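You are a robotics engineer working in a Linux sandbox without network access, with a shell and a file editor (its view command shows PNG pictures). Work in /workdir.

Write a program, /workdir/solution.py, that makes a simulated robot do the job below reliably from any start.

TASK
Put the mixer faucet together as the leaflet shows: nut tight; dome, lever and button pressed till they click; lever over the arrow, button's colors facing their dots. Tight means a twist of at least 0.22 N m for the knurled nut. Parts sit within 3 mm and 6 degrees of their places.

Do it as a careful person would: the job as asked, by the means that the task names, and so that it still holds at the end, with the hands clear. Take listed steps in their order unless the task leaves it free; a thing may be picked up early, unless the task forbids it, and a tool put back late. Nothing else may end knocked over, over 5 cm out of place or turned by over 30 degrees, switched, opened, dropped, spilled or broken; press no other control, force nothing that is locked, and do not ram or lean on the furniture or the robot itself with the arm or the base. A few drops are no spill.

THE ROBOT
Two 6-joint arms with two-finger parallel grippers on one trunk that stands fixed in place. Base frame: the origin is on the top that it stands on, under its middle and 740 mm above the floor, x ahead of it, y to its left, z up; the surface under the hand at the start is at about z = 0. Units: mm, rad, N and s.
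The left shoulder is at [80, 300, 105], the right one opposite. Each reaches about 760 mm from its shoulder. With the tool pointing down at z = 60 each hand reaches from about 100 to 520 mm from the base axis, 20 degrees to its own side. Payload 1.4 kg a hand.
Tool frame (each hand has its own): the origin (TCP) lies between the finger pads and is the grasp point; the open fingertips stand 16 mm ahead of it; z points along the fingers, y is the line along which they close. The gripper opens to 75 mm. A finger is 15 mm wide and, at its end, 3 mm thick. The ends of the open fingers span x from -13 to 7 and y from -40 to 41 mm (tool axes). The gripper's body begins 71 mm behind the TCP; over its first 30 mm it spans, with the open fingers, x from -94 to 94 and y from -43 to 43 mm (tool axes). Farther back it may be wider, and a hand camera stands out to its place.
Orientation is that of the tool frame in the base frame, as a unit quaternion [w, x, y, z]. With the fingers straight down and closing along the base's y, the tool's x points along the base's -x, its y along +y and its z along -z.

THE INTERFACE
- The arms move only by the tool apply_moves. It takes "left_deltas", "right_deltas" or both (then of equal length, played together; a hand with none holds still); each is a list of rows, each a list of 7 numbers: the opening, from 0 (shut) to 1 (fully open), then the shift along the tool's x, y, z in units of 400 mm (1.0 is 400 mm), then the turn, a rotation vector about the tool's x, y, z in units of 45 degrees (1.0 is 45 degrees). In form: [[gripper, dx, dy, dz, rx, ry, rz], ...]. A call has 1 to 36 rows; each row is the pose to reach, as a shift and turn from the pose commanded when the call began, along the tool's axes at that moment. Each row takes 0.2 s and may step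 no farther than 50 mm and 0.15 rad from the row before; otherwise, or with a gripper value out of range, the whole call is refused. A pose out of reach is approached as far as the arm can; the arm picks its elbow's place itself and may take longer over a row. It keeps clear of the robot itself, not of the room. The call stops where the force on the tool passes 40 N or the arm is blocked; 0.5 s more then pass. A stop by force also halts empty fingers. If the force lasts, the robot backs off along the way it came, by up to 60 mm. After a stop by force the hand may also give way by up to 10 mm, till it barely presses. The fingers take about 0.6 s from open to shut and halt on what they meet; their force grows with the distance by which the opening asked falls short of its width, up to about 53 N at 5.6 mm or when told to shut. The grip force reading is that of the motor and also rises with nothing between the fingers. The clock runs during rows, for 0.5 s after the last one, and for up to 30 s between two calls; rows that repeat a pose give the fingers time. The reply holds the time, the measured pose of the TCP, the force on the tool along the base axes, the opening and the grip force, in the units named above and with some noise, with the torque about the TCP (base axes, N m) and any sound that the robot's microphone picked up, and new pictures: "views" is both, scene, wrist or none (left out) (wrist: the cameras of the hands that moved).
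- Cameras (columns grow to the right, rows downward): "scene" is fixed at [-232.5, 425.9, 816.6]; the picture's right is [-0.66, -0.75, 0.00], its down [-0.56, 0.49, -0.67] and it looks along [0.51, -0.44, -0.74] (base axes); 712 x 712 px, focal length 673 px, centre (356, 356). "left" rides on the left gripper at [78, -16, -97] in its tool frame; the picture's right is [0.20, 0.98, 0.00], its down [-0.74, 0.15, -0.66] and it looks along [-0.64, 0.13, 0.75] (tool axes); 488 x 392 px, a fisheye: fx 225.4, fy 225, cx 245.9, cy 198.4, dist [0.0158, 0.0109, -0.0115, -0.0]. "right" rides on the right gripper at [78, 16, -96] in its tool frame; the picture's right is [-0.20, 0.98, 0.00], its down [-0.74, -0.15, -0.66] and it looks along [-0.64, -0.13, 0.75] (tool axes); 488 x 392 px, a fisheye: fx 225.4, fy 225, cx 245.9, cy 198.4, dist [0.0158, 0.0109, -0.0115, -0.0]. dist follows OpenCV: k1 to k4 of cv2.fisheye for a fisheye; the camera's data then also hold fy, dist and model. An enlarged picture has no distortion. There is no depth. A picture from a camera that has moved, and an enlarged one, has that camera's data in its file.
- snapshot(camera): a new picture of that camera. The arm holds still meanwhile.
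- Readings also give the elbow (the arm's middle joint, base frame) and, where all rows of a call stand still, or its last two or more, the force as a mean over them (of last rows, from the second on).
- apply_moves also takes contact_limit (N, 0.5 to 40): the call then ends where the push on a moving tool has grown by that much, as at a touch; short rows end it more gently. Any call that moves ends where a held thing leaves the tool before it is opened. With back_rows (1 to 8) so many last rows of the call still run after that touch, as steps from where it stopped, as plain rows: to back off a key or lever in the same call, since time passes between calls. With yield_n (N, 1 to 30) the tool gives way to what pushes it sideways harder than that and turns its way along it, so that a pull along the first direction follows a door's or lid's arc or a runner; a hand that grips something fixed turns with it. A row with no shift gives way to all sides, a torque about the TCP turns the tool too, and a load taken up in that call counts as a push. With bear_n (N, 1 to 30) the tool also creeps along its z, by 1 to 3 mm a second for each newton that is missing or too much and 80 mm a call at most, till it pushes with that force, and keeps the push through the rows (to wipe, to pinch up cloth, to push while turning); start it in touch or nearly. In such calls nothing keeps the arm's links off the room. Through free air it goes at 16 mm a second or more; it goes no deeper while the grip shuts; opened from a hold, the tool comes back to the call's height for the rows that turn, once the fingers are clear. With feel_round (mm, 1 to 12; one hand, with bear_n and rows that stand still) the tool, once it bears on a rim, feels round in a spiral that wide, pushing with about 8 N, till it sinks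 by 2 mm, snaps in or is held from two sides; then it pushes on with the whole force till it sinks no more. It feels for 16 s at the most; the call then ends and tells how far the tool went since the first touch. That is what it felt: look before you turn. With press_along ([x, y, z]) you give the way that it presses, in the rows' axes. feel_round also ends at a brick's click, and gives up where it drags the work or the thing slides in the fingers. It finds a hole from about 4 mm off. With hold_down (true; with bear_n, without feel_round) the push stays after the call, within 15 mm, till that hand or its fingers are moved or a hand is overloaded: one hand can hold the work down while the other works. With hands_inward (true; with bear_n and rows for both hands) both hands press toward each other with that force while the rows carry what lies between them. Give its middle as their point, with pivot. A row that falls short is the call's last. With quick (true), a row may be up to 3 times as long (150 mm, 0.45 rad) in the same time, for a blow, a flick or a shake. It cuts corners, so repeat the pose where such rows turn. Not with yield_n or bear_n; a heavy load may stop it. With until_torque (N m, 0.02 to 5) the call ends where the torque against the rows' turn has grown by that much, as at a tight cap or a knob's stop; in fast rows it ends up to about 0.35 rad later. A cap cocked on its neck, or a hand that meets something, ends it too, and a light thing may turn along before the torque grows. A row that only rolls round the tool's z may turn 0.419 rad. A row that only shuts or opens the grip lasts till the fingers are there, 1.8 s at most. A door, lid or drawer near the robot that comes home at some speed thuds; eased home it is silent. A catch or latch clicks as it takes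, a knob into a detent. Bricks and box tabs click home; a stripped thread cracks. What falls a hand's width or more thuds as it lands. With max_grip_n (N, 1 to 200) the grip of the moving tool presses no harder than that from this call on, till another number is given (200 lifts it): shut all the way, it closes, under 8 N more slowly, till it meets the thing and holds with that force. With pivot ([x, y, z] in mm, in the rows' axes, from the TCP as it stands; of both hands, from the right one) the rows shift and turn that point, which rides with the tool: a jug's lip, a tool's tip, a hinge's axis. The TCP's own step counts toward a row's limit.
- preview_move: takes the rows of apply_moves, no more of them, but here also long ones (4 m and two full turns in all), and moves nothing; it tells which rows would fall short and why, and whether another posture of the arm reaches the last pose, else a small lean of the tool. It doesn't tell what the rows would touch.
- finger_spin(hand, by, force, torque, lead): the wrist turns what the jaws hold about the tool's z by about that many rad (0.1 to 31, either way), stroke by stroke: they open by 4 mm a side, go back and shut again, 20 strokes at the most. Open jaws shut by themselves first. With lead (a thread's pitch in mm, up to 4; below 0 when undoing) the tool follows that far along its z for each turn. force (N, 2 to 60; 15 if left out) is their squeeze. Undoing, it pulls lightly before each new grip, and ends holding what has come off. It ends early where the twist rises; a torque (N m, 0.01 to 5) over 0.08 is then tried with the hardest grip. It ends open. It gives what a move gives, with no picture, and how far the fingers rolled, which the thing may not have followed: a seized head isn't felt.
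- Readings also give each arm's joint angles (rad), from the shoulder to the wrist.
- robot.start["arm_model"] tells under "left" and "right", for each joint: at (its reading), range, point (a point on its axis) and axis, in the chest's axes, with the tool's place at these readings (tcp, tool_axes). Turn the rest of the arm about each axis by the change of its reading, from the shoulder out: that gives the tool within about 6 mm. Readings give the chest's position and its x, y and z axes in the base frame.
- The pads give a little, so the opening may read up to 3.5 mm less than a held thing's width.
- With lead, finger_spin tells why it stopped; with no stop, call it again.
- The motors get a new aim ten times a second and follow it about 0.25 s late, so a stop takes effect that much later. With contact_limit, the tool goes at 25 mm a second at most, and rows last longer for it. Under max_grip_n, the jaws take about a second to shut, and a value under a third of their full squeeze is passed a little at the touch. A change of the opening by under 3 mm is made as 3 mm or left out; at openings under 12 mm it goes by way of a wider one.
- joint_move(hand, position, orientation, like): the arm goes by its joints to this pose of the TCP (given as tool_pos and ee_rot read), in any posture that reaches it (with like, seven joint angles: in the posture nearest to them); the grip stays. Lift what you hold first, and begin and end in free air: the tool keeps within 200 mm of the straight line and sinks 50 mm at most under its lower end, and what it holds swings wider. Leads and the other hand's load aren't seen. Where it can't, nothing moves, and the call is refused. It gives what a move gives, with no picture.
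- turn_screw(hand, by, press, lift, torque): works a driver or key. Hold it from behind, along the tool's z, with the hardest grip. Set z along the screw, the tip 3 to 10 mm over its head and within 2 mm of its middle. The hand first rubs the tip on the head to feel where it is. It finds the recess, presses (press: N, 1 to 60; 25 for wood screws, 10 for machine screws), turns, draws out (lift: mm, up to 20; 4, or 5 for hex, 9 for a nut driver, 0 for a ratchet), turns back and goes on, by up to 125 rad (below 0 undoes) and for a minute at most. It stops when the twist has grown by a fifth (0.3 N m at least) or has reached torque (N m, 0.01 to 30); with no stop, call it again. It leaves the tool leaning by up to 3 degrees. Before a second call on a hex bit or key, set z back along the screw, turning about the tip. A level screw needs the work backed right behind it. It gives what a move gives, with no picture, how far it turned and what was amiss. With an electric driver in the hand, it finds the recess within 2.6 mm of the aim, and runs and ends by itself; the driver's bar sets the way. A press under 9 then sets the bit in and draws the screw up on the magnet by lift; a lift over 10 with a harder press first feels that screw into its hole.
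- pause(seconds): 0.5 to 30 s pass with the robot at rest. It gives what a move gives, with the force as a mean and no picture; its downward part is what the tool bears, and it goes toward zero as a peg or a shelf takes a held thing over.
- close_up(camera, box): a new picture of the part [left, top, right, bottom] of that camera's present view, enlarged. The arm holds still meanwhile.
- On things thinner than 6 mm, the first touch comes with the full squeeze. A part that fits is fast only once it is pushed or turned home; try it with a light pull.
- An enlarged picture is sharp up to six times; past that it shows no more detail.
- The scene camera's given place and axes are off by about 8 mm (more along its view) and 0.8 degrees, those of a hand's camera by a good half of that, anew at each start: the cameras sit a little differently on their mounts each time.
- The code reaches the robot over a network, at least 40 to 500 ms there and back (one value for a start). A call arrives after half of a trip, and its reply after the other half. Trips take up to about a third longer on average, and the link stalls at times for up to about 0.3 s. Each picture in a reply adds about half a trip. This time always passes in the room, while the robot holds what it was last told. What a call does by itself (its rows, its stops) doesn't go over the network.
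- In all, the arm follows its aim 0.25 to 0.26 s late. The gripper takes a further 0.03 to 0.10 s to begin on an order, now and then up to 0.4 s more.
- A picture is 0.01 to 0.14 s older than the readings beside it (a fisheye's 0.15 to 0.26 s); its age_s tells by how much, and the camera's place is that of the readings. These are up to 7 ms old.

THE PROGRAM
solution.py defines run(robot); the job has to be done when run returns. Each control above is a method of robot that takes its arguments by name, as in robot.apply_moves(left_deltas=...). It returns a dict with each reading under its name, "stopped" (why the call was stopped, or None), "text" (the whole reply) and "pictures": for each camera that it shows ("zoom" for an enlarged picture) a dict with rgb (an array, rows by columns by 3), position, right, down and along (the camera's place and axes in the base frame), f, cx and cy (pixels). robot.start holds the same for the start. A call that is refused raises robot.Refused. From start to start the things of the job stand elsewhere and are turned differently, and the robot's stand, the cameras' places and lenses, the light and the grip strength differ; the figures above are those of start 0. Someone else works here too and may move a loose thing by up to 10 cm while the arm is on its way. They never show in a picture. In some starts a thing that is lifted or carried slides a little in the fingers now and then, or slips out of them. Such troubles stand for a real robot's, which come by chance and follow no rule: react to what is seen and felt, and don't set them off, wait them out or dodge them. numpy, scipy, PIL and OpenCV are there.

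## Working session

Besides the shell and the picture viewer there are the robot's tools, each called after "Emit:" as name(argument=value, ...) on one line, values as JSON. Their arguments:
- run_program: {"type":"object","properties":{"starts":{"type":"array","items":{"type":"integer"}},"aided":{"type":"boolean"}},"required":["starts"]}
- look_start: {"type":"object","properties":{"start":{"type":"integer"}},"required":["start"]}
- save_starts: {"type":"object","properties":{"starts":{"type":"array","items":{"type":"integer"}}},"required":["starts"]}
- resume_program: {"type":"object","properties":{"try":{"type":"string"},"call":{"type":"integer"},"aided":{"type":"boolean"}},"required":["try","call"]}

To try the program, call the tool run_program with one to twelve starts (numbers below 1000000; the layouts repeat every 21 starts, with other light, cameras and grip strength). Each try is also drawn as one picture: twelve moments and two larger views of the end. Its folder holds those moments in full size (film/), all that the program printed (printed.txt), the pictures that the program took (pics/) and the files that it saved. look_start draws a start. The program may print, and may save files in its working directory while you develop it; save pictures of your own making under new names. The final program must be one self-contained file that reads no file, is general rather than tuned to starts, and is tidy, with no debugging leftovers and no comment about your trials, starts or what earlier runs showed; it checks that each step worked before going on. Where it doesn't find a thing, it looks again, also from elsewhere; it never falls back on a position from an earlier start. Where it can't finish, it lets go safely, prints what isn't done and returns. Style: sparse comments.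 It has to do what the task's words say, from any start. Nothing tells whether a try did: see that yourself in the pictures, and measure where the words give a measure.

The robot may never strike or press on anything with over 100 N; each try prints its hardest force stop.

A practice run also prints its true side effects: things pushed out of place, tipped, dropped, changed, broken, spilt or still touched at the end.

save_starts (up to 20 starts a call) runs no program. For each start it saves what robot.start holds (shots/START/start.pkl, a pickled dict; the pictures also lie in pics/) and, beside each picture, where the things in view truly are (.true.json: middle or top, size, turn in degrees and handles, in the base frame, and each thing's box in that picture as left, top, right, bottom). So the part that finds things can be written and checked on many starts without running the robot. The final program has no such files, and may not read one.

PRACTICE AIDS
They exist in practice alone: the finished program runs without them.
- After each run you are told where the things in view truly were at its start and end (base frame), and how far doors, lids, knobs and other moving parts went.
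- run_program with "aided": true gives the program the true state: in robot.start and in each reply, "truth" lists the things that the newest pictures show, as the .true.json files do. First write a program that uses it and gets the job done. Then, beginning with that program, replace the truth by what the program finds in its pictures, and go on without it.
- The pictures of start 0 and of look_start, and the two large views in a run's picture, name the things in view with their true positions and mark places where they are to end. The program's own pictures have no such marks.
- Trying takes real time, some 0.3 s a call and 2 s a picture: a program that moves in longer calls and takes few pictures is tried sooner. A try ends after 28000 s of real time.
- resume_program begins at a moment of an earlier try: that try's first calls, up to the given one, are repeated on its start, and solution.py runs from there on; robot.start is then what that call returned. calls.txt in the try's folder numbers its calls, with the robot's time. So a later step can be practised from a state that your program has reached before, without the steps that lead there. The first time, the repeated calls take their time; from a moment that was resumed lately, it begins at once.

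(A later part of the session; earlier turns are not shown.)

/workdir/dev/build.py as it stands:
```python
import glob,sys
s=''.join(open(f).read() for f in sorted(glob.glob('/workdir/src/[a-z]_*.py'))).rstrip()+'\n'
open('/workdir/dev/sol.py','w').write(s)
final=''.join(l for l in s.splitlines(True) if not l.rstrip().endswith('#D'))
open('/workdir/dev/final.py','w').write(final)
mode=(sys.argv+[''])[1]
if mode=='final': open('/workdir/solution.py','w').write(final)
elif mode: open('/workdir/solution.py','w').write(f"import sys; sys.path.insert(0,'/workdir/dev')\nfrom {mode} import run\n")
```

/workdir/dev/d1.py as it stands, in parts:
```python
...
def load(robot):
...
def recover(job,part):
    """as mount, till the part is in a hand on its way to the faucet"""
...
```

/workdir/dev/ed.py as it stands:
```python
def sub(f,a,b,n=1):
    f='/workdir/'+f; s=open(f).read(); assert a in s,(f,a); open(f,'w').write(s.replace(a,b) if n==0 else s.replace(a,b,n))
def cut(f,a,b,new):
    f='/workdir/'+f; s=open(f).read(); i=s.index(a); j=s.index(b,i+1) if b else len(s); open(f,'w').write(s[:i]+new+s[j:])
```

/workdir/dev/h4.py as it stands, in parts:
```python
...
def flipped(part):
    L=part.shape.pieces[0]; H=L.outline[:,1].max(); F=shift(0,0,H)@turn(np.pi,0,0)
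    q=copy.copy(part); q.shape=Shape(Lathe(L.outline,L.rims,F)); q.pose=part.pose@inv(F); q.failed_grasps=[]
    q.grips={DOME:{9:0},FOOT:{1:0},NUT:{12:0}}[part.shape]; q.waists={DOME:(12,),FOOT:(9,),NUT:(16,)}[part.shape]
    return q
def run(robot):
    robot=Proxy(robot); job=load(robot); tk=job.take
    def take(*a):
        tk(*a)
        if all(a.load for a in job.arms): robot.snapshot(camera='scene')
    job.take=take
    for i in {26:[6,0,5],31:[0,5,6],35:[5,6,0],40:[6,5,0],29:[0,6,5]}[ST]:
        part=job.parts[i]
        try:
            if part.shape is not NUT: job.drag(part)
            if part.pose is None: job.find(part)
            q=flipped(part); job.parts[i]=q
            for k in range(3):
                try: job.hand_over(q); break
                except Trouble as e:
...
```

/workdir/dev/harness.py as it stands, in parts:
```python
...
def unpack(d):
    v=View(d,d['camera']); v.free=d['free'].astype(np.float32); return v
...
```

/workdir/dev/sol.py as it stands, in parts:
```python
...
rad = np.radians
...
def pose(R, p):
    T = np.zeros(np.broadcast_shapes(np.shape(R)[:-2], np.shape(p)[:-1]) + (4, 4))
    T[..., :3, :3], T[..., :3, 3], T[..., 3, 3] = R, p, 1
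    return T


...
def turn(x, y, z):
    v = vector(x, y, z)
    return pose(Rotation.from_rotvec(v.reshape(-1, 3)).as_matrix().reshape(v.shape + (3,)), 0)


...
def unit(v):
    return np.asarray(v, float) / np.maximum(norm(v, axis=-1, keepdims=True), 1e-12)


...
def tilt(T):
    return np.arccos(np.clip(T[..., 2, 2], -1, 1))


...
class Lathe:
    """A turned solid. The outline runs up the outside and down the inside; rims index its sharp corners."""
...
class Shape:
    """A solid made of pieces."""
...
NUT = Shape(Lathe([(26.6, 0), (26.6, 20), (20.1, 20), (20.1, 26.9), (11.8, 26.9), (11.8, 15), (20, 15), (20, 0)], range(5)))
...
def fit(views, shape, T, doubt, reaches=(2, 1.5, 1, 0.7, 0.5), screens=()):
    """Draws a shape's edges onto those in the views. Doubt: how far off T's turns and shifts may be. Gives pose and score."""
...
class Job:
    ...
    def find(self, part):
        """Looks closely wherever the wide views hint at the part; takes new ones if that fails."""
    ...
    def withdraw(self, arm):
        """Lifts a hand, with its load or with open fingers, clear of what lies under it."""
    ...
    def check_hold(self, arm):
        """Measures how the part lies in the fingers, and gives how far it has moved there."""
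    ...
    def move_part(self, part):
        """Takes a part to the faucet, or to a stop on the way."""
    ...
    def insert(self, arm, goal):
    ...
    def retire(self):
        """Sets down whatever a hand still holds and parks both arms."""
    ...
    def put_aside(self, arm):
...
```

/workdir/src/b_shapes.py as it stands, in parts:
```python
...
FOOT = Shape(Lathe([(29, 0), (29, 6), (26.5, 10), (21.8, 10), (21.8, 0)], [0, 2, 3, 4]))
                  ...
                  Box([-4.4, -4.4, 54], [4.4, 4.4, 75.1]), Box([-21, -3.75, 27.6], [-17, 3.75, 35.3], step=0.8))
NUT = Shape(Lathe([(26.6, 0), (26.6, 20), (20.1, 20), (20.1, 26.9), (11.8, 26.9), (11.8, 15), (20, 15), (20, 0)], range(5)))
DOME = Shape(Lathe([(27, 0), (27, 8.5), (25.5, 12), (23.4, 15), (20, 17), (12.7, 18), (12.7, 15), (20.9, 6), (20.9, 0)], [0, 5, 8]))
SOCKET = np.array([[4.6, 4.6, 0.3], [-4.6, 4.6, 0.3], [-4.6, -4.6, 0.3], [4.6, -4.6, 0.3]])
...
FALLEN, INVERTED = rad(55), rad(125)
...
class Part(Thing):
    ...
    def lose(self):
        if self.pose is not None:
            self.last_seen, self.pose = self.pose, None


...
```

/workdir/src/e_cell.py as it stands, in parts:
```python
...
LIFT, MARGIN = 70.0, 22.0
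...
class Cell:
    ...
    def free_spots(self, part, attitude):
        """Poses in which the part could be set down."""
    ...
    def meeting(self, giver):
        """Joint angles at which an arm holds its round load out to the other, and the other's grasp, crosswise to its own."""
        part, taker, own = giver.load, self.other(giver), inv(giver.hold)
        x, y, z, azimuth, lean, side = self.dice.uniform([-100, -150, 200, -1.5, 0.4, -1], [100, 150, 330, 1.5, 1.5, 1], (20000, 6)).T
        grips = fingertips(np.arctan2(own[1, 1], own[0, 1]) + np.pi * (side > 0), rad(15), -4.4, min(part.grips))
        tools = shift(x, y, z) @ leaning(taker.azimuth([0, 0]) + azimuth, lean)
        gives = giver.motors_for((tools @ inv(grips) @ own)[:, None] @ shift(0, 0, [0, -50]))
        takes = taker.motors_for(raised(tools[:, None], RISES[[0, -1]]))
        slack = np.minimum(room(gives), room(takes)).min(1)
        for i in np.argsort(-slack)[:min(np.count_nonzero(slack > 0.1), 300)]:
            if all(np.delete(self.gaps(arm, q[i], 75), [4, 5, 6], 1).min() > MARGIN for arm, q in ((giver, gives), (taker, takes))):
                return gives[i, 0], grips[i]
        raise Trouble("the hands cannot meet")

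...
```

View /tmp/m.jpg

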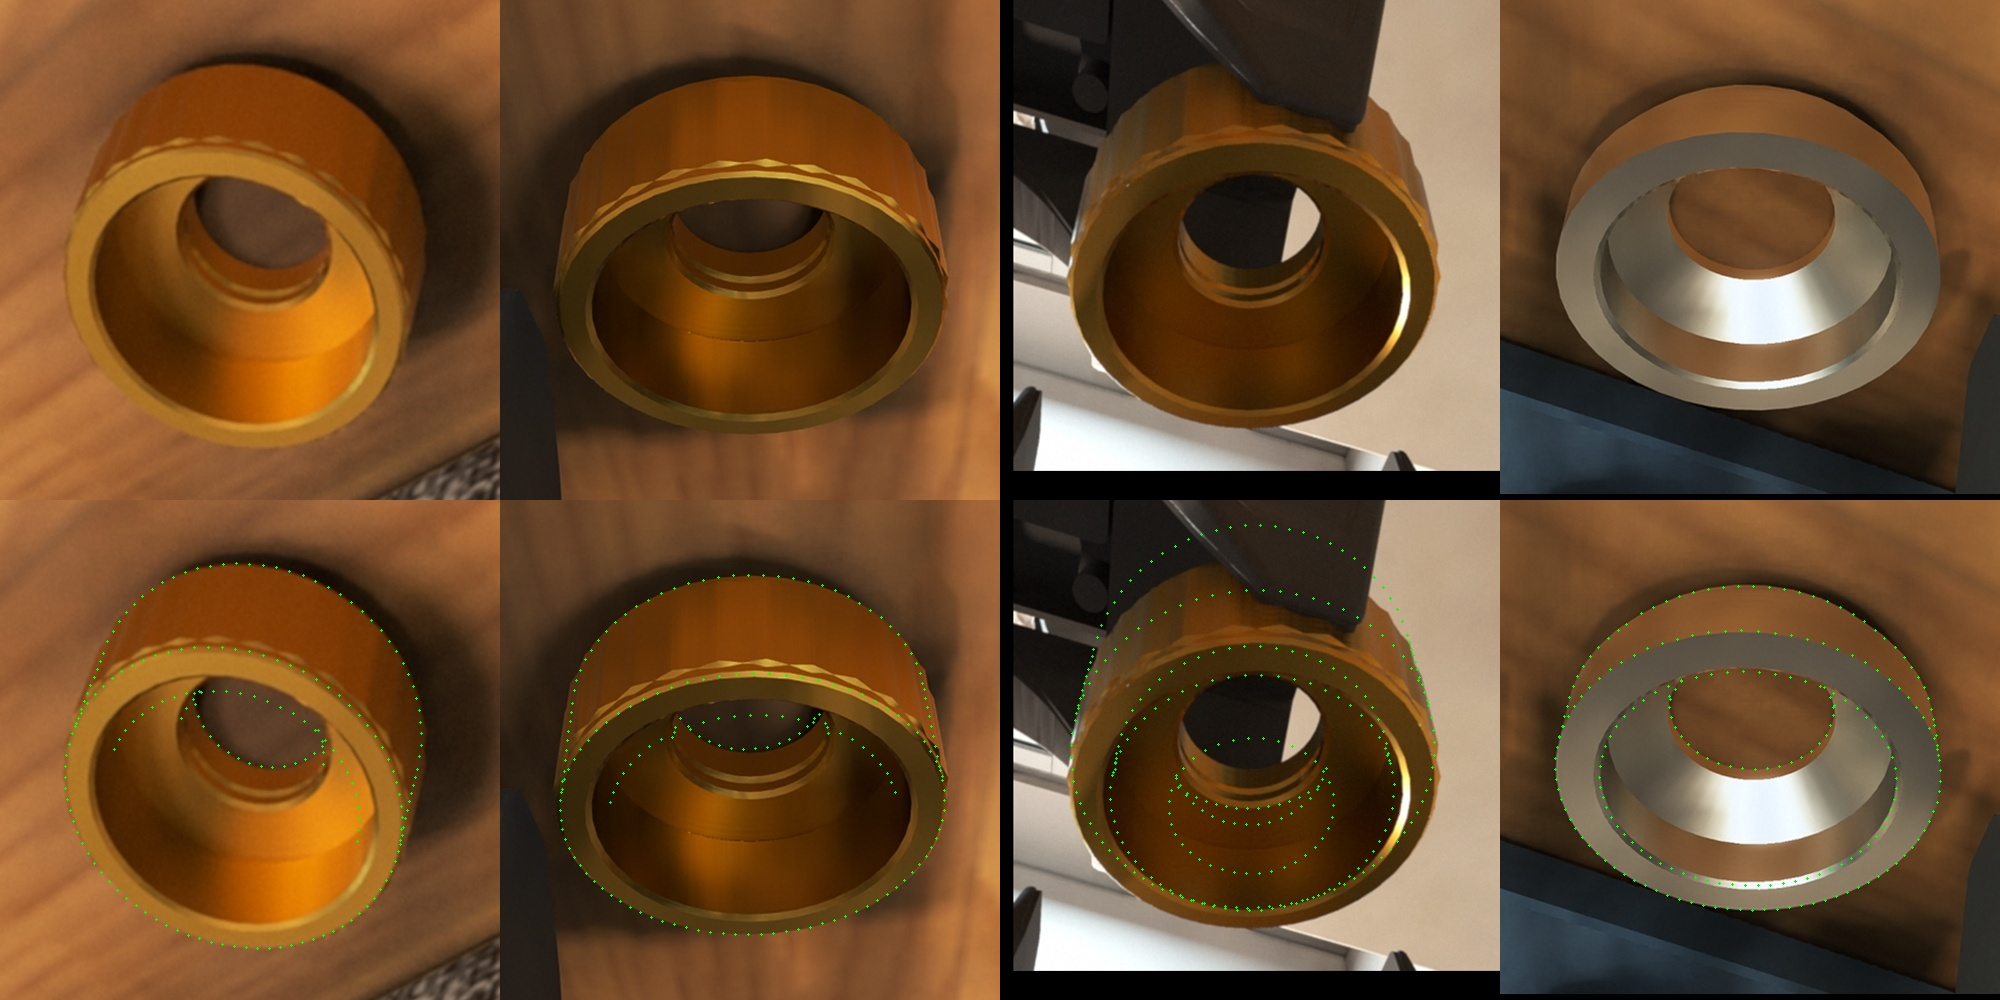

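```bash
cd /workdir/dev; cat > w27.py <<'E'
from harness import *
L=lambda fs:[pickle.load(open('/workdir/runs/'+f+'.pkl','rb')) for f in fs]
D=L([f'047_start26/v_{i:03}' for i in range(28,33)]+[f'047_start31/v_{i:03}' for i in range(15,20)])
U=L([f'047_start26/v_{i:03}' for i in (33,35,36,37)]+[f'047_start31/v_{i:03}' for i in (20,22,23,24)])
V=[(unpack(d[2]),d[3]) for d in D+U]
def make(x): return Shape(Lathe([(x[0],x[4]),(26.6,20),(20.1,20),(20.1,26.9),(11.8,26.9),(x[3],x[2]),(x[1],x[5]),(x[1],x[4])],[0,1,2,3,4,5,7]))
def score(S): return np.array([fit([v],S,fit([v],S,T,[.08]*3+[4]*3,(3,2,2,1.5,1))[0],[.05]*3+[2]*3)[1] for v,T in V])
print('old',score(NUT))
x=np.array([26.6,22.3,20,11.8,0,14.]); best=score(make(x)); print(best)
for step in (.6,.3):
  for i,m in ((1,1),(2,3),(0,1),(3,1),(4,1)):
    for s in (1,-1):
        while True:
            y=x.copy(); y[i]+=s*step*m; r=score(make(y))
            if r.mean()>best.mean()+.001: x,best=y,r
            else: break
    print(x,best.mean().round(3),flush=True)
print(best)
E
python3 w27.py
```

```text
old [0.64 0.63 0.57 0.68 0.71 0.64 0.6  0.6  0.72 0.7  0.6  0.63 0.71 0.68 0.64 0.67 0.71 0.71]
[0.64 0.64 0.67 0.69 0.63 0.57 0.61 0.7  0.69 0.65 0.65 0.66 0.74 0.74 0.7  0.68 0.73 0.76]
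[26.6 22.9 20.  11.8  0.  14. ] 0.707
[26.6 22.9 18.2 11.8  0.  14. ] 0.708
[26.6 22.9 18.2 11.8  0.  14. ] 0.708
[26.6 22.9 18.2 11.2  0.  14. ] 0.713
[26.6 22.9 18.2 11.2  0.  14. ] 0.713
[26.6 22.9 18.2 11.2  0.  14. ] 0.713
[26.6 22.9 18.2 11.2  0.  14. ] 0.713
[26.3 22.9 18.2 11.2  0.  14. ] 0.726
[26.3 22.9 18.2 11.2  0.  14. ] 0.726
[26.3 22.9 18.2 11.2 -0.3 14. ] 0.73
[0.66 0.77 0.78 0.82 0.78 0.71 0.76 0.78 0.83 0.82 0.62 0.62 0.72 0.72 0.63 0.67 0.73 0.74]
```

```bash
cd /workdir/dev; cat > /tmp/e.py <<'E'
import sys; sys.path.insert(0,'/workdir/dev')
from ed import *
cut('src/b_shapes.py','NUT = Shape','DOME = Shape','''NUT = Shape(Lathe([(26.4, 0), (26.6, 20), (20.1, 20), (20.1, 26.9), (11.8, 26.9), (11.4, 18.2), (22.9, 14), (22.9, 0)], [*range(6), 7]))
''')
sub('src/e_cell.py','[100, 150, 330, 1.5, 1.5, 1]','[100, 150, 360, 1.5, 1.6, 1]')
sub('dev/h4.py','{DOME:(12,),FOOT:(9,),NUT:(16,)}','{DOME:(7,9),FOOT:(1,),NUT:(16,)}')
sub('dev/h4.py','40:[6,5,0],29:[0,6,5]','40:[6,0],29:[0,6]')
sub('dev/h4.py','''    for i in {26''','''    if ST in (31,35): return over(job,robot)
    for i in {26''')
open('/workdir/dev/h4.py','a').write('''
def over(job,robot):
    tr=lambda part:[(t['centre'],t['yaw'],t['tilt']) for t in robot.truth or [] if t['name']==NAMES[part.name]]
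    for i in {31:[7,8],35:[8,7]}[ST]:
        part=job.parts[i]; normal=job.targets
        def targets(p):
            rests=[r for r in p.rests if abs(r[2,2])<.3] if tilt(p.pose)<FALLEN else [turn(np.pi,0,0)]
            P=[];pen=[]
            for rest,tip in itertools.product(rests,(0,12,24)):
                axis=unit(np.cross(p.pose[2,:3],rest[2,:3])+[1e-6,0,0]); P.append(job.cell.free_spots(p,rest@turn(*rad(tip)*axis))); pen+=[tip/8]*len(P[-1])
            return np.concatenate(P),np.array(pen),LIFT
        try:
            job.targets=targets
            for k in range(7):
                try:
                    for a in job.arms: job.withdraw(a)
                    if part.pose is None: job.find(part); print('FOUND',pp(part.pose),tr(part))
                    if tilt(part.pose)>INVERTED: break
                    job.move_part(part)
                    if not any(a.load for a in job.arms): part.lose()
                except Trouble as e: print('TROUBLE setup',e)
            job.targets=normal; print('SETUP DONE',part.name,k,robot.t)
            arm,k=recover(job,part); print('RESULT',part.name,bool(arm),k)
            if arm: job.check_hold(arm); job.put_aside(arm)
        except Exception: traceback.print_exc(file=sys.stdout); job.retire()
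''')
E
python3 /tmp/e.py; python3 build.py h4
```

```text
(no output)
```

Emit:
run_program(starts=[29,40,31,35], aided=true)

```text
start 29: the program ran to its end; ended at 1337 s after 470 calls; force stops 0; side effects: none; picture: runs/048_start29/film.png
truly, at the start (base frame, mm): foot ring middle [148.0, 479.0, 6.0], turned -2.0 degrees; glide ring middle [297.0, 483.0, 15.0], turned -94.0 degrees; glide ring middle [291.0, 396.0, 15.0], turned -94.0 degrees; swivel spout middle [376.0, 405.0, 57.0], turned 176.0 degrees; valve cartridge middle [338.0, -151.0, 42.0], turned -52.0 degrees; knurled nut middle [369.0, -216.0, 18.0], turned -88.0 degrees; dome cover middle [386.0, -318.0, 13.0], turned 34.0 degrees; faucet lever middle [286.0, -271.0, 19.0], turned 2.0 degrees; hot and cold button middle [255.0, -160.0, 11.0], turned 66.0 degrees; parts tray middle [327.0, -217.0, 11.0], turned -88.0 degrees; parts tray middle [333.0, 393.0, 37.0], turned -94.0 degrees; faucet block middle [315.0, 87.0, 61.0], turned -90.0 degrees; leaflet middle [553.0, 40.0, 133.0], turned -93.0 degrees
truly, at the end (base frame, mm): foot ring middle [220.0, -32.0, 6.0], turned -98.0 degrees; glide ring middle [297.0, 483.0, 15.0], turned -94.0 degrees; glide ring middle [291.0, 396.0, 15.0], turned -94.0 degrees; swivel spout middle [376.0, 405.0, 57.0], turned 176.0 degrees; valve cartridge middle [338.0, -151.0, 42.0], turned -52.0 degrees; knurled nut middle [369.0, -216.0, 18.0], turned -88.0 degrees; dome cover middle [271.0, -337.0, 31.0], turned 51.0 degrees; faucet lever middle [287.0, -271.0, 19.0], turned 2.0 degrees; hot and cold button middle [255.0, -160.0, 11.0], turned 66.0 degrees; parts tray middle [333.0, 393.0, 37.0], turned -94.0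 degrees; parts tray middle [327.0, -217.0, 11.0], turned -88.0 degrees; faucet block middle [315.0, 87.0, 61.0], turned -90.0 degrees

start 40: the program ran to its end; ended at 535 s after 222 calls; force stops 0; side effects: none; picture: runs/048_start40/film.png
truly, at the start (base frame, mm): foot ring middle [147.0, 71.0, 6.0], turned 91.0 degrees; glide ring middle [281.0, 270.0, 15.0], turned -88.0 degrees; glide ring middle [284.0, 182.0, 15.0], turned -88.0 degrees; swivel spout middle [367.0, 200.0, 57.0], turned -178.0 degrees; valve cartridge middle [336.0, -295.0, 42.0], turned -77.0 degrees; knurled nut middle [378.0, -375.0, 18.0], turned -94.0 degrees; dome cover middle [371.0, -463.0, 13.0], turned -94.0 degrees; faucet lever middle [290.0, -452.0, 19.0], turned 24.0 degrees; hot and cold button middle [227.0, -345.0, 7.0], turned 120.0 degrees; parts tray middle [336.0, -372.0, 11.0], turned -94.0 degrees; parts tray middle [326.0, 183.0, 37.0], turned -88.0 degrees; faucet block middle [315.0, -113.0, 61.0], turned -90.0 degrees; leaflet middle [536.0, 9.0, 133.0], turned -88.0 degrees
truly, at the end (base frame, mm): foot ring middle [145.0, 66.0, 6.0], turned 153.0 degrees; glide ring middle [281.0, 270.0, 15.0], turned -88.0 degrees; glide ring middle [284.0, 182.0, 15.0], turned -88.0 degrees; swivel spout middle [367.0, 200.0, 57.0], turned -178.0 degrees; valve cartridge middle [336.0, -295.0, 42.0], turned -77.0 degrees; knurled nut middle [378.0, -375.0, 18.0], turned -94.0 degrees; dome cover middle [220.0, 5.0, 9.0], turned 40.0 degrees; faucet lever middle [290.0, -452.0, 19.0], turned 24.0 degrees; hot and cold button middle [227.0, -345.0, 7.0], turned 120.0 degrees; parts tray middle [336.0, -372.0, 11.0], turned -94.0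 degrees; parts tray middle [326.0, 183.0, 37.0], turned -88.0 degrees; faucet block middle [315.0, -113.0, 61.0], turned -90.0 degrees

start 31: the program ran to its end; ended at 940 s after 299 calls; force stops 0; side effects: none; picture: runs/048_start31/film.png
truly, at the start (base frame, mm): foot ring middle [137.0, 199.0, 6.0], turned -52.0 degrees; glide ring middle [278.0, 260.0, 15.0], turned -90.0 degrees; glide ring middle [278.0, 172.0, 15.0], turned -90.0 degrees; swivel spout middle [341.0, 52.0, 31.0], turned 65.0 degrees; valve cartridge middle [372.0, -313.0, 42.0], turned -94.0 degrees; knurled nut middle [319.0, -377.0, 18.0], turned -87.0 degrees; dome cover middle [322.0, -472.0, 13.0], turned -48.0 degrees; faucet lever middle [229.0, -450.0, 12.0], turned 23.0 degrees; hot and cold button middle [296.0, -300.0, 11.0], turned 4.0 degrees; parts tray middle [320.0, 172.0, 37.0], turned -90.0 degrees; parts tray middle [325.0, -398.0, 11.0], turned -94.0 degrees; leaflet middle [561.0, -179.0, 133.0], turned -93.0 degrees; faucet block middle [315.0, -113.0, 61.0], turned -90.0 degrees
truly, at the end (base frame, mm): foot ring middle [137.0, 199.0, 6.0], turned -52.0 degrees; glide ring middle [278.0, 260.0, 15.0], turned -90.0 degrees; glide ring middle [278.0, 172.0, 15.0], turned -90.0 degrees; swivel spout middle [341.0, 52.0, 31.0], turned 65.0 degrees; valve cartridge middle [372.0, -313.0, 42.0], turned -94.0 degrees; knurled nut middle [319.0, -377.0, 18.0], turned -87.0 degrees; dome cover middle [322.0, -472.0, 13.0], turned -48.0 degrees; faucet lever middle [179.0, -451.0, 10.0], turned -17.0 degrees; hot and cold button middle [210.0, 2.0, 9.0], turned -30.0 degrees; parts tray middle [325.0, -398.0, 11.0], turned -94.0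 degrees; parts tray middle [320.0, 172.0, 37.0], turned -90.0 degrees; faucet block middle [315.0, -113.0, 61.0], turned -90.0 degrees; leaflet middle [561.0, -179.0, 133.0], turned -93.0 degrees

start 35: the program crashed; ended at 1245 s after 441 calls; force stops 0; side effects: faucet button is still touched; picture: runs/048_start35/film.png
truly, at the start (base frame, mm): foot ring middle [206.0, 394.0, 6.0], turned 20.0 degrees; glide ring middle [259.0, 469.0, 15.0], turned -73.0 degrees; glide ring middle [285.0, 385.0, 15.0], turned -73.0 degrees; swivel spout middle [380.0, 422.0, 32.0], turned -171.0 degrees; valve cartridge middle [314.0, -161.0, 42.0], turned 86.0 degrees; knurled nut middle [370.0, -211.0, 18.0], turned -93.0 degrees; dome cover middle [370.0, -315.0, 13.0], turned 45.0 degrees; faucet lever middle [122.0, -91.0, 9.0], turned -140.0 degrees; hot and cold button middle [142.0, -178.0, 7.0], turned 3.0 degrees; parts tray middle [325.0, 398.0, 37.0], turned -73.0 degrees; parts tray middle [328.0, -208.0, 11.0], turned -93.0 degrees; faucet block middle [315.0, 87.0, 61.0], turned -90.0 degrees; leaflet middle [573.0, 119.0, 133.0], turned -86.0 degrees
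truly, at the end (base frame, mm): foot ring middle [206.0, 394.0, 6.0], turned 20.0 degrees; glide ring middle [259.0, 469.0, 15.0], turned -73.0 degrees; glide ring middle [285.0, 385.0, 15.0], turned -73.0 degrees; swivel spout middle [380.0, 422.0, 32.0], turned -171.0 degrees; valve cartridge middle [314.0, -161.0, 42.0], turned 86.0 degrees; knurled nut middle [370.0, -211.0, 18.0], turned -93.0 degrees; dome cover middle [370.0, -315.0, 13.0], turned 45.0 degrees; faucet lever middle [122.0, -91.0, 9.0], turned -140.0 degrees; faucet block middle [315.0, 87.0, 61.0], turned -90.0 degrees; parts tray middle [328.0, -208.0, 11.0], turned -93.0 degrees; leaflet middle [573.0, 119.0, 133.0], turned -86.0 degrees; parts tray middle [325.0, 398.0, 37.0], turned -73.0 degrees
Traceback (most recent call last):
  File "/workdir/dev/h4.py", line 63, in over
    arm,k=recover(job,part); print('RESULT',part.name,bool(arm),k)
          ~~~~~~~^^^^^^^^^^
  File "/workdir/dev/d1.py", line 21, in recover
    if part.pose is None: job.find(part); print('FOUND',part.name,pp(part.pose),[(t['centre'],t['yaw'],t['tilt']) for t in job.robot.truth or [] if t['name']==NAMES[part.name]])
                          ~~~~~~~~^^^^^^
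  File "/workdir/dev/sol.py", line 1414, in find
    raise Missing(f"the {part.name} is not found")
sol.Missing: the button is not found

During handling of the above exception, another exception occurred:

Traceback (most recent call last):
  File "/workdir/dev/h4.py", line 14, in run
    if ST in (31,35): return over(job,robot)
                             ~~~~^^^^^^^^^^^
  File "/workdir/dev/h4.py", line 65, in over
    except Exception: traceback.print_exc(file=sys.stdout); job.retire()
                                                            ~~~~~~~~~~^^
  File "/workdir/dev/sol.py", line 1837, in retire
    self.put_aside(arm)
    ~~~~~~~~~~~~~~^^^^^
  File "/workdir/dev/sol.py", line 1845, in put_aside
    spots = np.concatenate([self.cell.free_spots(arm.load, attitude) for attitude in (arm.load.rests[0], pose(arm.load.pose[:3, :3], 0))])
                                                                                                              ~~~~~~~~~~~~~^^^^^^^^
TypeError: 'NoneType' object is not subscriptable
```

```bash
cd /workdir; for s in 29 40; do grep -v "weigh\|moved\|  seat\|  hand\|  find" runs/048_start$s/log.txt | cut -c1-150 | awk '!/^  pre/ || ++n%3==0' | head -70; echo; done
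```

```text
  pre #2 foot ring: [-166.87  392.84   10.53] yaw -139.1 tilt 179.8 score 0.87
  grasp miss [-0.29  0.28  0.6 ] width 56.6 [-0.3  0.6  1.9]
  pre #6 foot ring: [-73.14 -63.48 350.85] yaw 26.2 tilt 70.3 score 0.61
  grasp miss [ 0.52 -0.22  0.74] width 56.6 [-0.5  0.1 -0.2]
SETUP DONE foot ring 88.3
FOUND [ -93.98 -122.61   10.67] yaw 116.9 tilt 179.1 [([220.0, -35.0, 6.0], -137.0, 180)]
TROUBLE the foot ring is no longer there
FOUND [-123.68  -71.85   11.47] yaw -29.4 tilt 179.5 [([192.0, 16.0, 6.0], -141.0, 180)]
  pre #11 foot ring: [-123.26  -70.68    9.6 ] yaw -29.4 tilt 179.5 score 0.69
  grasp miss [-0.31 -0.58  0.62] width 56.3 [-0.7  0.3  2.4]
  pre #15 foot ring: [ -99.26 -115.57  345.88] yaw 177.8 tilt 76.8 score 0.78
  grasp miss [ 0.1   0.59 -0.37] width 56.3 [ 0.2 -0.9  0.4]
RESULT foot ring 2 [ -95.26 -118.93    0.44] yaw 136.3 tilt 0.3 [([220.0, -32.0, 6.0], -98.0, 0)]
  pre #20 dome: [  70.5  -406.41    3.91] yaw -39.8 tilt 0.9 score 0.78
  grasp miss [-0.85  0.21 -0.78] width 0.0 [-0.2  0.   0.9]
  pre #24 dome: [  44.91 -386.46   22.5 ] yaw -57.2 tilt 179.2 score 0.72
  grasp miss [-0.66  0.27 -0.03] width 0.0 [0.7 0.6 0.6]
TROUBLE setup the fingers missed the dome
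  tray [ 18.94 305.24   0.05] yaw -4.0 tilt 0.1 ['[ 18. 306.   0.] yaw -4.0 tilt 0.0']
  tray [  11.32 -305.44   -0.31] yaw 2.2 tilt 0.1 ['[  12. -304.    0.] yaw 2.0 tilt 0.0']
   [176] heard: thud
  pre #36 dome: [-14.18  -4.77 125.72] yaw -13.2 tilt 44.7 score 0.40
TROUBLE setup the dome is no longer there
  tray [ 17.68 305.38  -0.04] yaw -4.2 tilt 0.2 ['[ 18. 306.   0.] yaw -4.0 tilt 0.0']
  tray [  12.   -299.31    2.45] yaw 2.2 tilt 0.1 ['[  12. -304.    0.] yaw 2.0 tilt 0.0']
  pre #48 dome: [ -38.28 -456.67   26.12] yaw -163.1 tilt 159.5 score 0.85
  grasp miss [0.41 0.09 0.22] width 0.0 [ 0.2 -0.1  0.4]
TROUBLE setup the fingers missed the dome
  tray [ 18.21 304.2   -0.17] yaw -4.6 tilt 0.2 ['[ 18. 306.   0.] yaw -4.0 tilt 0.0']
  tray [  10.66 -304.9     0.3 ] yaw 1.4 tilt 0.0 ['[  12. -304.    0.] yaw 2.0 tilt 0.0']
   [297] heard: thud
SETUP DONE dome 844.4
  tray [ 15.5  306.04  -0.51] yaw -4.1 tilt 0.0 ['[ 18. 306.   0.] yaw -4.0 tilt 0.0']
  tray [  10.03 -302.89   -0.09] yaw 2.2 tilt 0.2 ['[  12. -304.    0.] yaw 2.0 tilt 0.0']
  tray [ 18.81 304.78  -0.4 ] yaw -4.3 tilt 0.1 ['[ 18. 306.   0.] yaw -4.0 tilt 0.0']
  tray [  11.2 -303.6    0.1] yaw 1.8 tilt 0.1 ['[  12. -304.    0.] yaw 2.0 tilt 0.0']
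  tray [ 19.63 305.69  -0.03] yaw -4.1 tilt 0.0 ['[ 18. 306.   0.] yaw -4.0 tilt 0.0']
  tray [  12.26 -302.06    0.09] yaw 3.3 tilt 0.0 ['[  12. -304.    0.] yaw 2.0 tilt 0.0']
Traceback (most recent call last):
  File "/workdir/dev/h4.py", line 32, in run
    if part.pose is None: job.find(part); print('FOUND',pp(part.pose),[(t['centre'],t['yaw'],t['tilt']) for t in robot.truth or [] if t['name']==NAMES
                          ~~~~~~~~^^^^^^
  File "/workdir/dev/sol.py", line 1414, in find
    raise Missing(f"the {part.name} is not found")
sol.Missing: the dome is not found

  pre #2 dome: [  55.45 -350.45   21.07] yaw 87.5 tilt 179.6 score 0.81
  grasp miss [-0.79  0.06 -1.29] width 52.9 [-0.2  0.9  1.1]
  pre #6 dome: [-102.47   90.39  339.53] yaw 2.0 tilt 76.6 score 0.69
  grasp miss [ 0.53  0.11 -0.12] width 52.8 [-1.2 -0.3  0.4]
SETUP DONE dome 90.1
FOUND [-94.22 123.18  17.73] yaw 50.1 tilt 179.8 [([220.0, 9.0, 9.0], -111.0, 180)]
  pre #10 dome: [-94.77 122.99  17.56] yaw 50.1 tilt 179.9 score 0.73
  grasp miss [ 0.42  0.11 -0.98] width 52.7 [-0.8  0.7  2.1]
  pre #14 dome: [-39.19  95.01 352.82] yaw -155.8 tilt 77.3 score 0.71
  grasp miss [0.06 0.33 0.11] width 52.7 [-0.8  0.6  0.1]
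RESULT dome 1 [-96.63 118.99   0.06] yaw 31.8 tilt 0.8 [([220.0, 5.0, 9.0], 40.0, 0)]
  pre #19 foot ring: [-168.25  183.82   10.6 ] yaw 162.0 tilt 179.9 score 0.86
  grasp miss [-0.12 -0.68  0.37] width 56.6 [-0.8 -0.6  4.3]
  pre #23 foot ring: [-93.44  60.33 345.22] yaw -26.3 tilt 71.7 score 0.62
  grasp miss [ 0.55 -0.46 -0.53] width 56.6 [-0.8 -0.2 -0.1]
SETUP DONE foot ring 264.2
  tray [ 11.2  297.33   0.34] yaw 1.4 tilt 0.0 ['[ 11. 296.   0.] yaw 2.0 tilt 0.0']
  tray [  20.95 -260.32    0.36] yaw -4.2 tilt 0.1 ['[  21. -259.    0.] yaw -4.0 tilt 0.0']
FOUND [-170.56  180.33   11.1 ] yaw -114.1 tilt 179.4 [([145.0, 66.0, 7.0], -8.0, 180)]
  pre #32 foot ring: [-170.22  179.73    9.72] yaw -114.1 tilt 179.1 score 0.68
  grasp miss [ 0.28 -0.62  0.83] width 56.8 [ 0.1 -0.6  2.6]
  pre #36 foot ring: [-47.22 134.28 325.21] yaw -82.8 tilt 73.8 score 0.83
  grasp miss [0.51 0.27 0.26] width 56.8 [ 0.4  1.2 -0.1]
RESULT foot ring 1 [-170.71  179.14    0.97] yaw -77.9 tilt 0.1 [([145.0, 66.0, 6.0], 153.0, 0)]
```

```bash
cd /workdir; for s in 31 35; do grep -v "weigh\|moved\|  seat\|  hand\|  find\|  tray\|  pre" runs/048_start$s/log.txt | cut -c1-150 | head -64; echo; done
```

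```text
TROUBLE setup no hand can move the lever
FOUND [-100.43 -302.2     1.5 ] yaw 112.8 tilt 6.6 [([229.0, -450.0, 12.0], 23.0, 7)]
TROUBLE setup no hand can move the lever
FOUND [ -99.98 -302.43    1.47] yaw 112.8 tilt 6.7 [([229.0, -450.0, 12.0], 23.0, 7)]
TROUBLE setup no hand can move the lever
FOUND [-100.29 -302.51    0.65] yaw 112.7 tilt 6.6 [([229.0, -450.0, 12.0], 23.0, 7)]
TROUBLE setup no hand can move the lever
FOUND [-102.37 -301.3     3.41] yaw 113.6 tilt 7.5 [([229.0, -450.0, 12.0], 23.0, 7)]
TROUBLE setup no hand can move the lever
FOUND [-100.42 -302.15    0.94] yaw 112.8 tilt 6.6 [([229.0, -450.0, 12.0], 23.0, 7)]
TROUBLE setup no hand can move the lever
FOUND [-104.18 -301.92    4.94] yaw 114.1 tilt 8.0 [([229.0, -450.0, 12.0], 23.0, 7)]
TROUBLE setup no hand can move the lever
SETUP DONE lever 6 254.3
FOUND lever [ -99.37 -302.37   -0.01] yaw 112.7 tilt 6.5 [([229.0, -450.0, 12.0], 23.0, 7)]
  grasp miss [-0.23  0.01 -0.12] width 33.1 [ 0.5 -0.2  3.5]
RESULT lever True 0
button right 5.0 spare 15 h 11.0 [-125.      0.      6.88] yaw 0.7 tilt 66.0 lean 29.0
  grasp miss [-0.42 -0.5   0.43] width 13.7 [ 0.4 -1.   0.2]
   [78] right hand out of reach, approached as far as the arm can: row 1 (row 1: the arm would meet the robot's body; short by 6.0 mm and 0.017 rad)
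   [79] right hand out of reach, approached as far as the arm can: row 1 (row 1: the arm would meet the robot's body; short by 5.0 mm and 0.0 rad)
TROUBLE setup the right hand does not get down
button right 4.3 spare 15 h 11.0 [-125.      0.      6.88] yaw 100.0 tilt 66.0 lean 29.0
FOUND [-125.4    -1.94   10.03] yaw -169.9 tilt 90.4 [([193.0, -120.0, 8.0], 10.0, 90)]
button left 3.9 spare 15 h 8.0 [-110.    105.     14.04] yaw 120.0 tilt 156.0 lean 48.0
  grasp miss [ 0.18 -0.5   0.21] width 13.3 [-0.8  0.4  1.9]
FOUND [-120.74  102.95   15.92] yaw 43.5 tilt 179.4 [([194.0, -12.0, 7.0], -47.0, 180)]
SETUP DONE button 3 528.4
button right 3.1 spare 15 h 8.0 [-125.      0.     11.12] yaw -179.5 tilt 114.0 lean -32.0
  grasp miss [ 0.04 -0.44 -0.32] width 13.7 [ 0.2 -0.4 -0.1]
FOUND button [-117.32   -3.82    7.49] yaw 0.9 tilt 87.2 [([193.0, -117.0, 7.0], 91.0, 90)]
button right 3.1 spare 15 h 6.0 [-110.    105.      3.06] yaw -100.0 tilt 24.0 lean 60.0
  grasp miss [ 0.15  0.08 -0.14] width 13.7 [ 1.  -0.6  0.7]
TROUBLE button no hand can move the button
FOUND button [  2.77  -4.65 179.13] yaw 78.8 tilt 49.0 [([286.0, -94.0, 237.0], -38.0, 137)]
button right 1.3 spare 15 h 2.0 [  0.    0.  167.5] yaw 0.0 tilt 0.0 lean 57.0
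== CKPT call 275 t=898.6 real=1468 wait=820 pics=69 rss=420 hover button
Traceback (most recent call last):
  File "/workdir/dev/h4.py", line 63, in over
    arm,k=recover(job,part); print('RESULT',part.name,bool(arm),k)
          ~~~~~~~^^^^^^^^^^
  File "/workdir/dev/d1.py", line 22, in recover
    if part.fallen or any(a.load for a in job.arms): t=time.time(); job.move_part(part); continue
                                                                    ~~~~~~~~~~~~~^^^^^^
  File "/workdir/dev/sol.py", line 1589, in move_part
    checkpoint(self, "hover " + part.name)  #D
    ~~~~~~~~~~^^^^^^^^^^^^^^^^^^^^^^^^^^^^
  File "/workdir/dev/harness.py", line 107, in checkpoint
    save(job,label)
    ~~~~^^^^^^^^^^^
  File "/workdir/dev/harness.py", line 34, in save
    P(open(f'ck_{r.t:.1f}.pkl','wb')).dump((r.n,job))
    ~~~~~~~~~~~~~~~~~~~~~~~~~~~~~~~~~~~~~~^^^^^^^^^^^
AttributeError: Can't get local object 'run.<locals>.take'
   [296] right hand out of reach, approached as far as the arm can: row 1 (row 1: the arm can't take that pose from this posture; short by 0.0 mm and 

button left 5.6 spare 15 h 12.0 [-80.   135.     6.88] yaw -99.7 tilt 66.0 lean 36.0
  grasp miss [-0.75 -0.06 -0.8 ] width 13.4 [-0.5  0.6  0.9]
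FOUND [-82.17 137.62   6.84] yaw -9.5 tilt 89.9 [([234.0, 232.0, 8.0], 171.0, 90)]
button right 3.2 spare 15 h 8.0 [ -95.   -120.     14.04] yaw -140.0 tilt 156.0 lean 48.0
  grasp miss [-0.22  1.48  0.46] width 13.4 [0.7 1.  2.7]
FOUND [ -90.5  -129.13   16.32] yaw 158.3 tilt 179.5 [([227.0, -41.0, 7.0], 68.0, 180)]
SETUP DONE button 2 151.5
button right 3.1 spare 15 h 8.0 [-125.      0.     11.35] yaw 99.5 tilt 114.0 lean 24.0
  grasp miss [ 0.11  0.35 -0.53] width 13.6 [0.4 1.1 1.8]
button right 2.6 spare 15 h 5.0 [-110.   -135.     11.36] yaw 99.8 tilt 114.0 lean 38.0
FOUND button [-109.96 -134.52   11.45] yaw 99.5 tilt 130.0 [([205.0, -43.0, 9.0], 9.0, 130)]
button left 1.6 spare 15 h 6.0 [-125.     -0.      7.55] yaw -158.5 tilt 90.0 lean -72.0
  grasp miss [-0.24 -0.09  1.09] width 13.8 [-0.6  2.3 -0.1]
FOUND button [-129.81    1.91   10.84] yaw 20.3 tilt 90.3 [([192.0, 89.0, 8.0], -69.0, 90)]
button left 5.8 spare 15 h 6.0 [-80.   135.     3.06] yaw -140.0 tilt 24.0 lean -60.0
  grasp miss [ 0.78 -1.43 -0.51] width 13.6 [ 1.1 -0.2  4.8]
TROUBLE button no hand can move the button
FOUND button [ -6.8   -3.58 177.89] yaw 176.7 tilt 45.4 [([303.0, 108.0, 236.0], 63.0, 97)]
TROUBLE button no hand can move the button
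FOUND button [ -4.2    4.55 178.96] yaw -149.2 tilt 49.1 [([305.0, 567.0, 147.0], -164.0, 89)]
TROUBLE button no hand can move the button
Traceback (most recent call last):
  File "/workdir/dev/h4.py", line 63, in over
    arm,k=recover(job,part); print('RESULT',part.name,bool(arm),k)
          ~~~~~~~^^^^^^^^^^
  File "/workdir/dev/d1.py", line 21, in recover
    if part.pose is None: job.find(part); print('FOUND',part.name,pp(part.pose),[(t['centre'],t['yaw'],t['tilt']) for t in job.robot.truth or [] if t[
                          ~~~~~~~~^^^^^^
  File "/workdir/dev/sol.py", line 1414, in find
    raise Missing(f"the {part.name} is not found")
sol.Missing: the button is not found
```

```bash
cd /workdir; grep -v "weigh\|moved\|  tray" runs/048_start29/log.txt | cut -c1-130 | sed -n '28,100p'; cd dev; python3 - <<'E'
import cv2,numpy as np,glob
fs=sorted(glob.glob('/workdir/runs/048_start29/v_*find.jpg'))[-4:]
print(fs)
cv2.imwrite('/tmp/m.jpg',np.hstack([cv2.resize(cv2.imread(f),(450,450)) for f in fs]+[cv2.resize(cv2.imread(sorted(glob.glob('/workdir/runs/048_start29/film/*'))[-1]),(450,450))]))
E
```

```text
  find #19 foot ring: [ -95.26 -118.93    0.44] yaw 136.3 tilt 0.3 score 0.81
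RESULT foot ring 2 [ -95.26 -118.93    0.44] yaw 136.3 tilt 0.3 [([220.0, -32.0, 6.0], -98.0, 0)]
  pre #20 dome: [  70.5  -406.41    3.91] yaw -39.8 tilt 0.9 score 0.78
  pre #21 dome: [  70.64 -406.18    4.17] yaw -39.8 tilt 0.9 score 0.76
  pre #22 dome: [  70.53 -406.41    4.19] yaw -39.8 tilt 0.8 score 0.79
  grasp miss [-0.85  0.21 -0.78] width 0.0 [-0.2  0.   0.9]
  find #23 dome: [  44.92 -388.22    2.6 ] yaw -57.2 tilt 1.0 score 0.71
  pre #24 dome: [  44.91 -386.46   22.5 ] yaw -57.2 tilt 179.2 score 0.72
  pre #25 dome: [  44.8  -386.46   22.39] yaw -57.2 tilt 178.9 score 0.68
  pre #26 dome: [  44.98 -386.27   22.56] yaw -57.2 tilt 179.8 score 0.77
  grasp miss [-0.66  0.27 -0.03] width 0.0 [0.7 0.6 0.6]
TROUBLE setup the fingers missed the dome
  find #27 dome: [ 153.95 -197.59    4.22] yaw 169.4 tilt 6.5 score 0.20
  find #28 dome: [ 152.83 -241.7     2.88] yaw 164.4 tilt 5.4 score 0.21
  seat #29 dome: [ -7.36  -1.44 132.15] yaw -25.8 tilt 47.0 score 0.42
  seat #30 dome: [-10.48   1.55 132.7 ] yaw -28.5 tilt 53.2 score 0.33
  seat #31 dome: [ -7.67   0.84 131.51] yaw -32.1 tilt 49.1 score 0.27
   [176] heard: thud
  find #32 dome: [ 78.74 250.89   9.71] yaw -166.0 tilt 0.7 score 0.53
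  seat #33 dome: [ -4.83   1.47 127.61] yaw -13.1 tilt 44.8 score 0.60
  seat #34 dome: [ -9.31   4.12 129.88] yaw -3.6 tilt 44.3 score 0.45
  seat #35 dome: [ -9.08   3.08 129.59] yaw 4.6 tilt 44.3 score 0.48
  pre #36 dome: [-14.18  -4.77 125.72] yaw -13.2 tilt 44.7 score 0.40
TROUBLE setup the dome is no longer there
  find #37 dome: [-271.16  -88.56    5.5 ] yaw 99.3 tilt 17.7 score 0.22
  find #38 dome: [-286.09  -85.04   20.79] yaw -106.3 tilt 149.8 score 0.31
  find #39 dome: [-263.47 -309.83   21.96] yaw 161.3 tilt 173.8 score 0.17
  find #40 dome: [-248.91 -303.12    7.02] yaw 10.6 tilt 2.0 score 0.11
  seat #41 dome: [ -1.2   -3.18 137.65] yaw -22.3 tilt 35.8 score 0.33
  seat #42 dome: [ -5.65  -0.67 140.01] yaw -38.6 tilt 47.2 score 0.48
  seat #43 dome: [ -1.27  -0.07 136.21] yaw -31.7 tilt 43.1 score 0.28
  find #44 dome: [ -36.55 -455.42   25.77] yaw -163.2 tilt 160.5 score 0.76
  find #45 dome: [ -39.79 -447.51    4.25] yaw -79.8 tilt 18.5 score 0.46
  pre #46 dome: [ -38.63 -456.83   26.1 ] yaw -162.9 tilt 160.6 score 0.81
  pre #47 dome: [ -38.51 -457.36   25.78] yaw -163.0 tilt 160.4 score 0.81
  pre #48 dome: [ -38.28 -456.67   26.12] yaw -163.1 tilt 159.5 score 0.85
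  grasp miss [0.41 0.09 0.22] width 0.0 [ 0.2 -0.1  0.4]
TROUBLE setup the fingers missed the dome
  seat #49 dome: [ -2.74   1.18 134.47] yaw -146.9 tilt 32.2 score 0.38
  seat #50 dome: [-10.24   5.53 135.18] yaw -148.6 tilt 43.3 score 0.54
  seat #51 dome: [ -8.83   4.78 133.82] yaw -148.5 tilt 43.4 score 0.45
   [297] heard: thud
  find #52 dome: [-12.72 312.76  18.18] yaw -7.5 tilt 164.4 score 0.55
  find #53 dome: [-252.27  132.56    4.37] yaw 10.4 tilt 9.9 score 0.14
  find #54 dome: [-268.96  137.39   21.97] yaw 27.5 tilt 145.7 score 0.22
  seat #55 dome: [ -3.09   4.48 127.27] yaw -178.7 tilt 42.1 score 0.46
  seat #56 dome: [ -5.14   0.5  129.05] yaw -178.9 tilt 45.1 score 0.64
  seat #57 dome: [ -5.34   1.09 129.28] yaw -178.8 tilt 45.1 score 0.49
SETUP DONE dome 844.4
  find #58 dome: [ 152.08 -214.93   18.64] yaw -12.5 tilt 171.6 score 0.19
  find #59 dome: [ 157.1  -235.09    3.68] yaw 93.1 tilt 7.4 score 0.17
  seat #60 dome: [ -1.28  -1.02 137.95] yaw 162.1 tilt 42.5 score 0.39
  seat #61 dome: [ -7.26  -3.4  133.02] yaw 155.8 tilt 45.2 score 0.34
  seat #62 dome: [ -7.46  -2.16 133.26] yaw 154.5 tilt 45.4 score 0.27
  find #63 dome: [ -32.9  -424.09    9.61] yaw 57.8 tilt 21.9 score 0.55
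  find #64 dome: [ -40.73 -424.24   25.31] yaw 31.8 tilt 151.5 score 0.46
  seat #65 dome: [ -6.95   3.62 128.36] yaw 168.4 tilt 44.4 score 0.46
  seat #66 dome: [ -4.     0.34 138.18] yaw 164.1 tilt 42.0 score 0.52
  seat #67 dome: [ -4.16   0.55 138.35] yaw 164.1 tilt 41.9 score 0.37
  find #68 dome: [ -27.96 -420.6    10.47] yaw 157.3 tilt 26.2 score 0.60
  find #69 dome: [ -37.02 -423.     21.09] yaw -98.7 tilt 175.4 score 0.44
  find #70 dome: [ 150.17 -226.93   21.48] yaw -52.8 tilt 178.7 score 0.19
  seat #71 dome: [ -3.1   -0.27 134.69] yaw -171.2 tilt 39.6 score 0.35
  seat #72 dome: [ -8.02  -4.56 127.52] yaw -168.2 tilt 34.7 score 0.30
  seat #73 dome: [  0.24   0.5  126.75] yaw -175.6 tilt 1.0 score 0.20
  find #74 dome: [ -29.03 -422.05   10.03] yaw 161.4 tilt 25.6 score 0.56
  find #75 dome: [ -38.04 -422.53   22.83] yaw -79.9 tilt 175.3 score 0.39
  seat #76 dome: [ -2.67  -2.45 134.98] yaw -170.5 tilt 32.5 score 0.44
  seat #77 dome: [ -3.64  -2.79 138.23] yaw 178.6 tilt 42.2 score 0.28
  seat #78 dome: [ -5.6   -0.25 139.6 ] yaw -176.9 tilt 39.7 score 0.28
Traceback (most recent call last):
  File "/workdir/dev/h4.py", line 32, in run
    if part.pose is None: job.find(part); print('FOUND',pp(part.pose),[(t['centre'],t['yaw'],t['tilt']) for t in robot.truth or []
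['/workdir/runs/048_start29/v_069_find.jpg', '/workdir/runs/048_start29/v_070_find.jpg', '/workdir/runs/048_start29/v_074_find.jpg', '/workdir/runs/048_start29/v_075_find.jpg']
```

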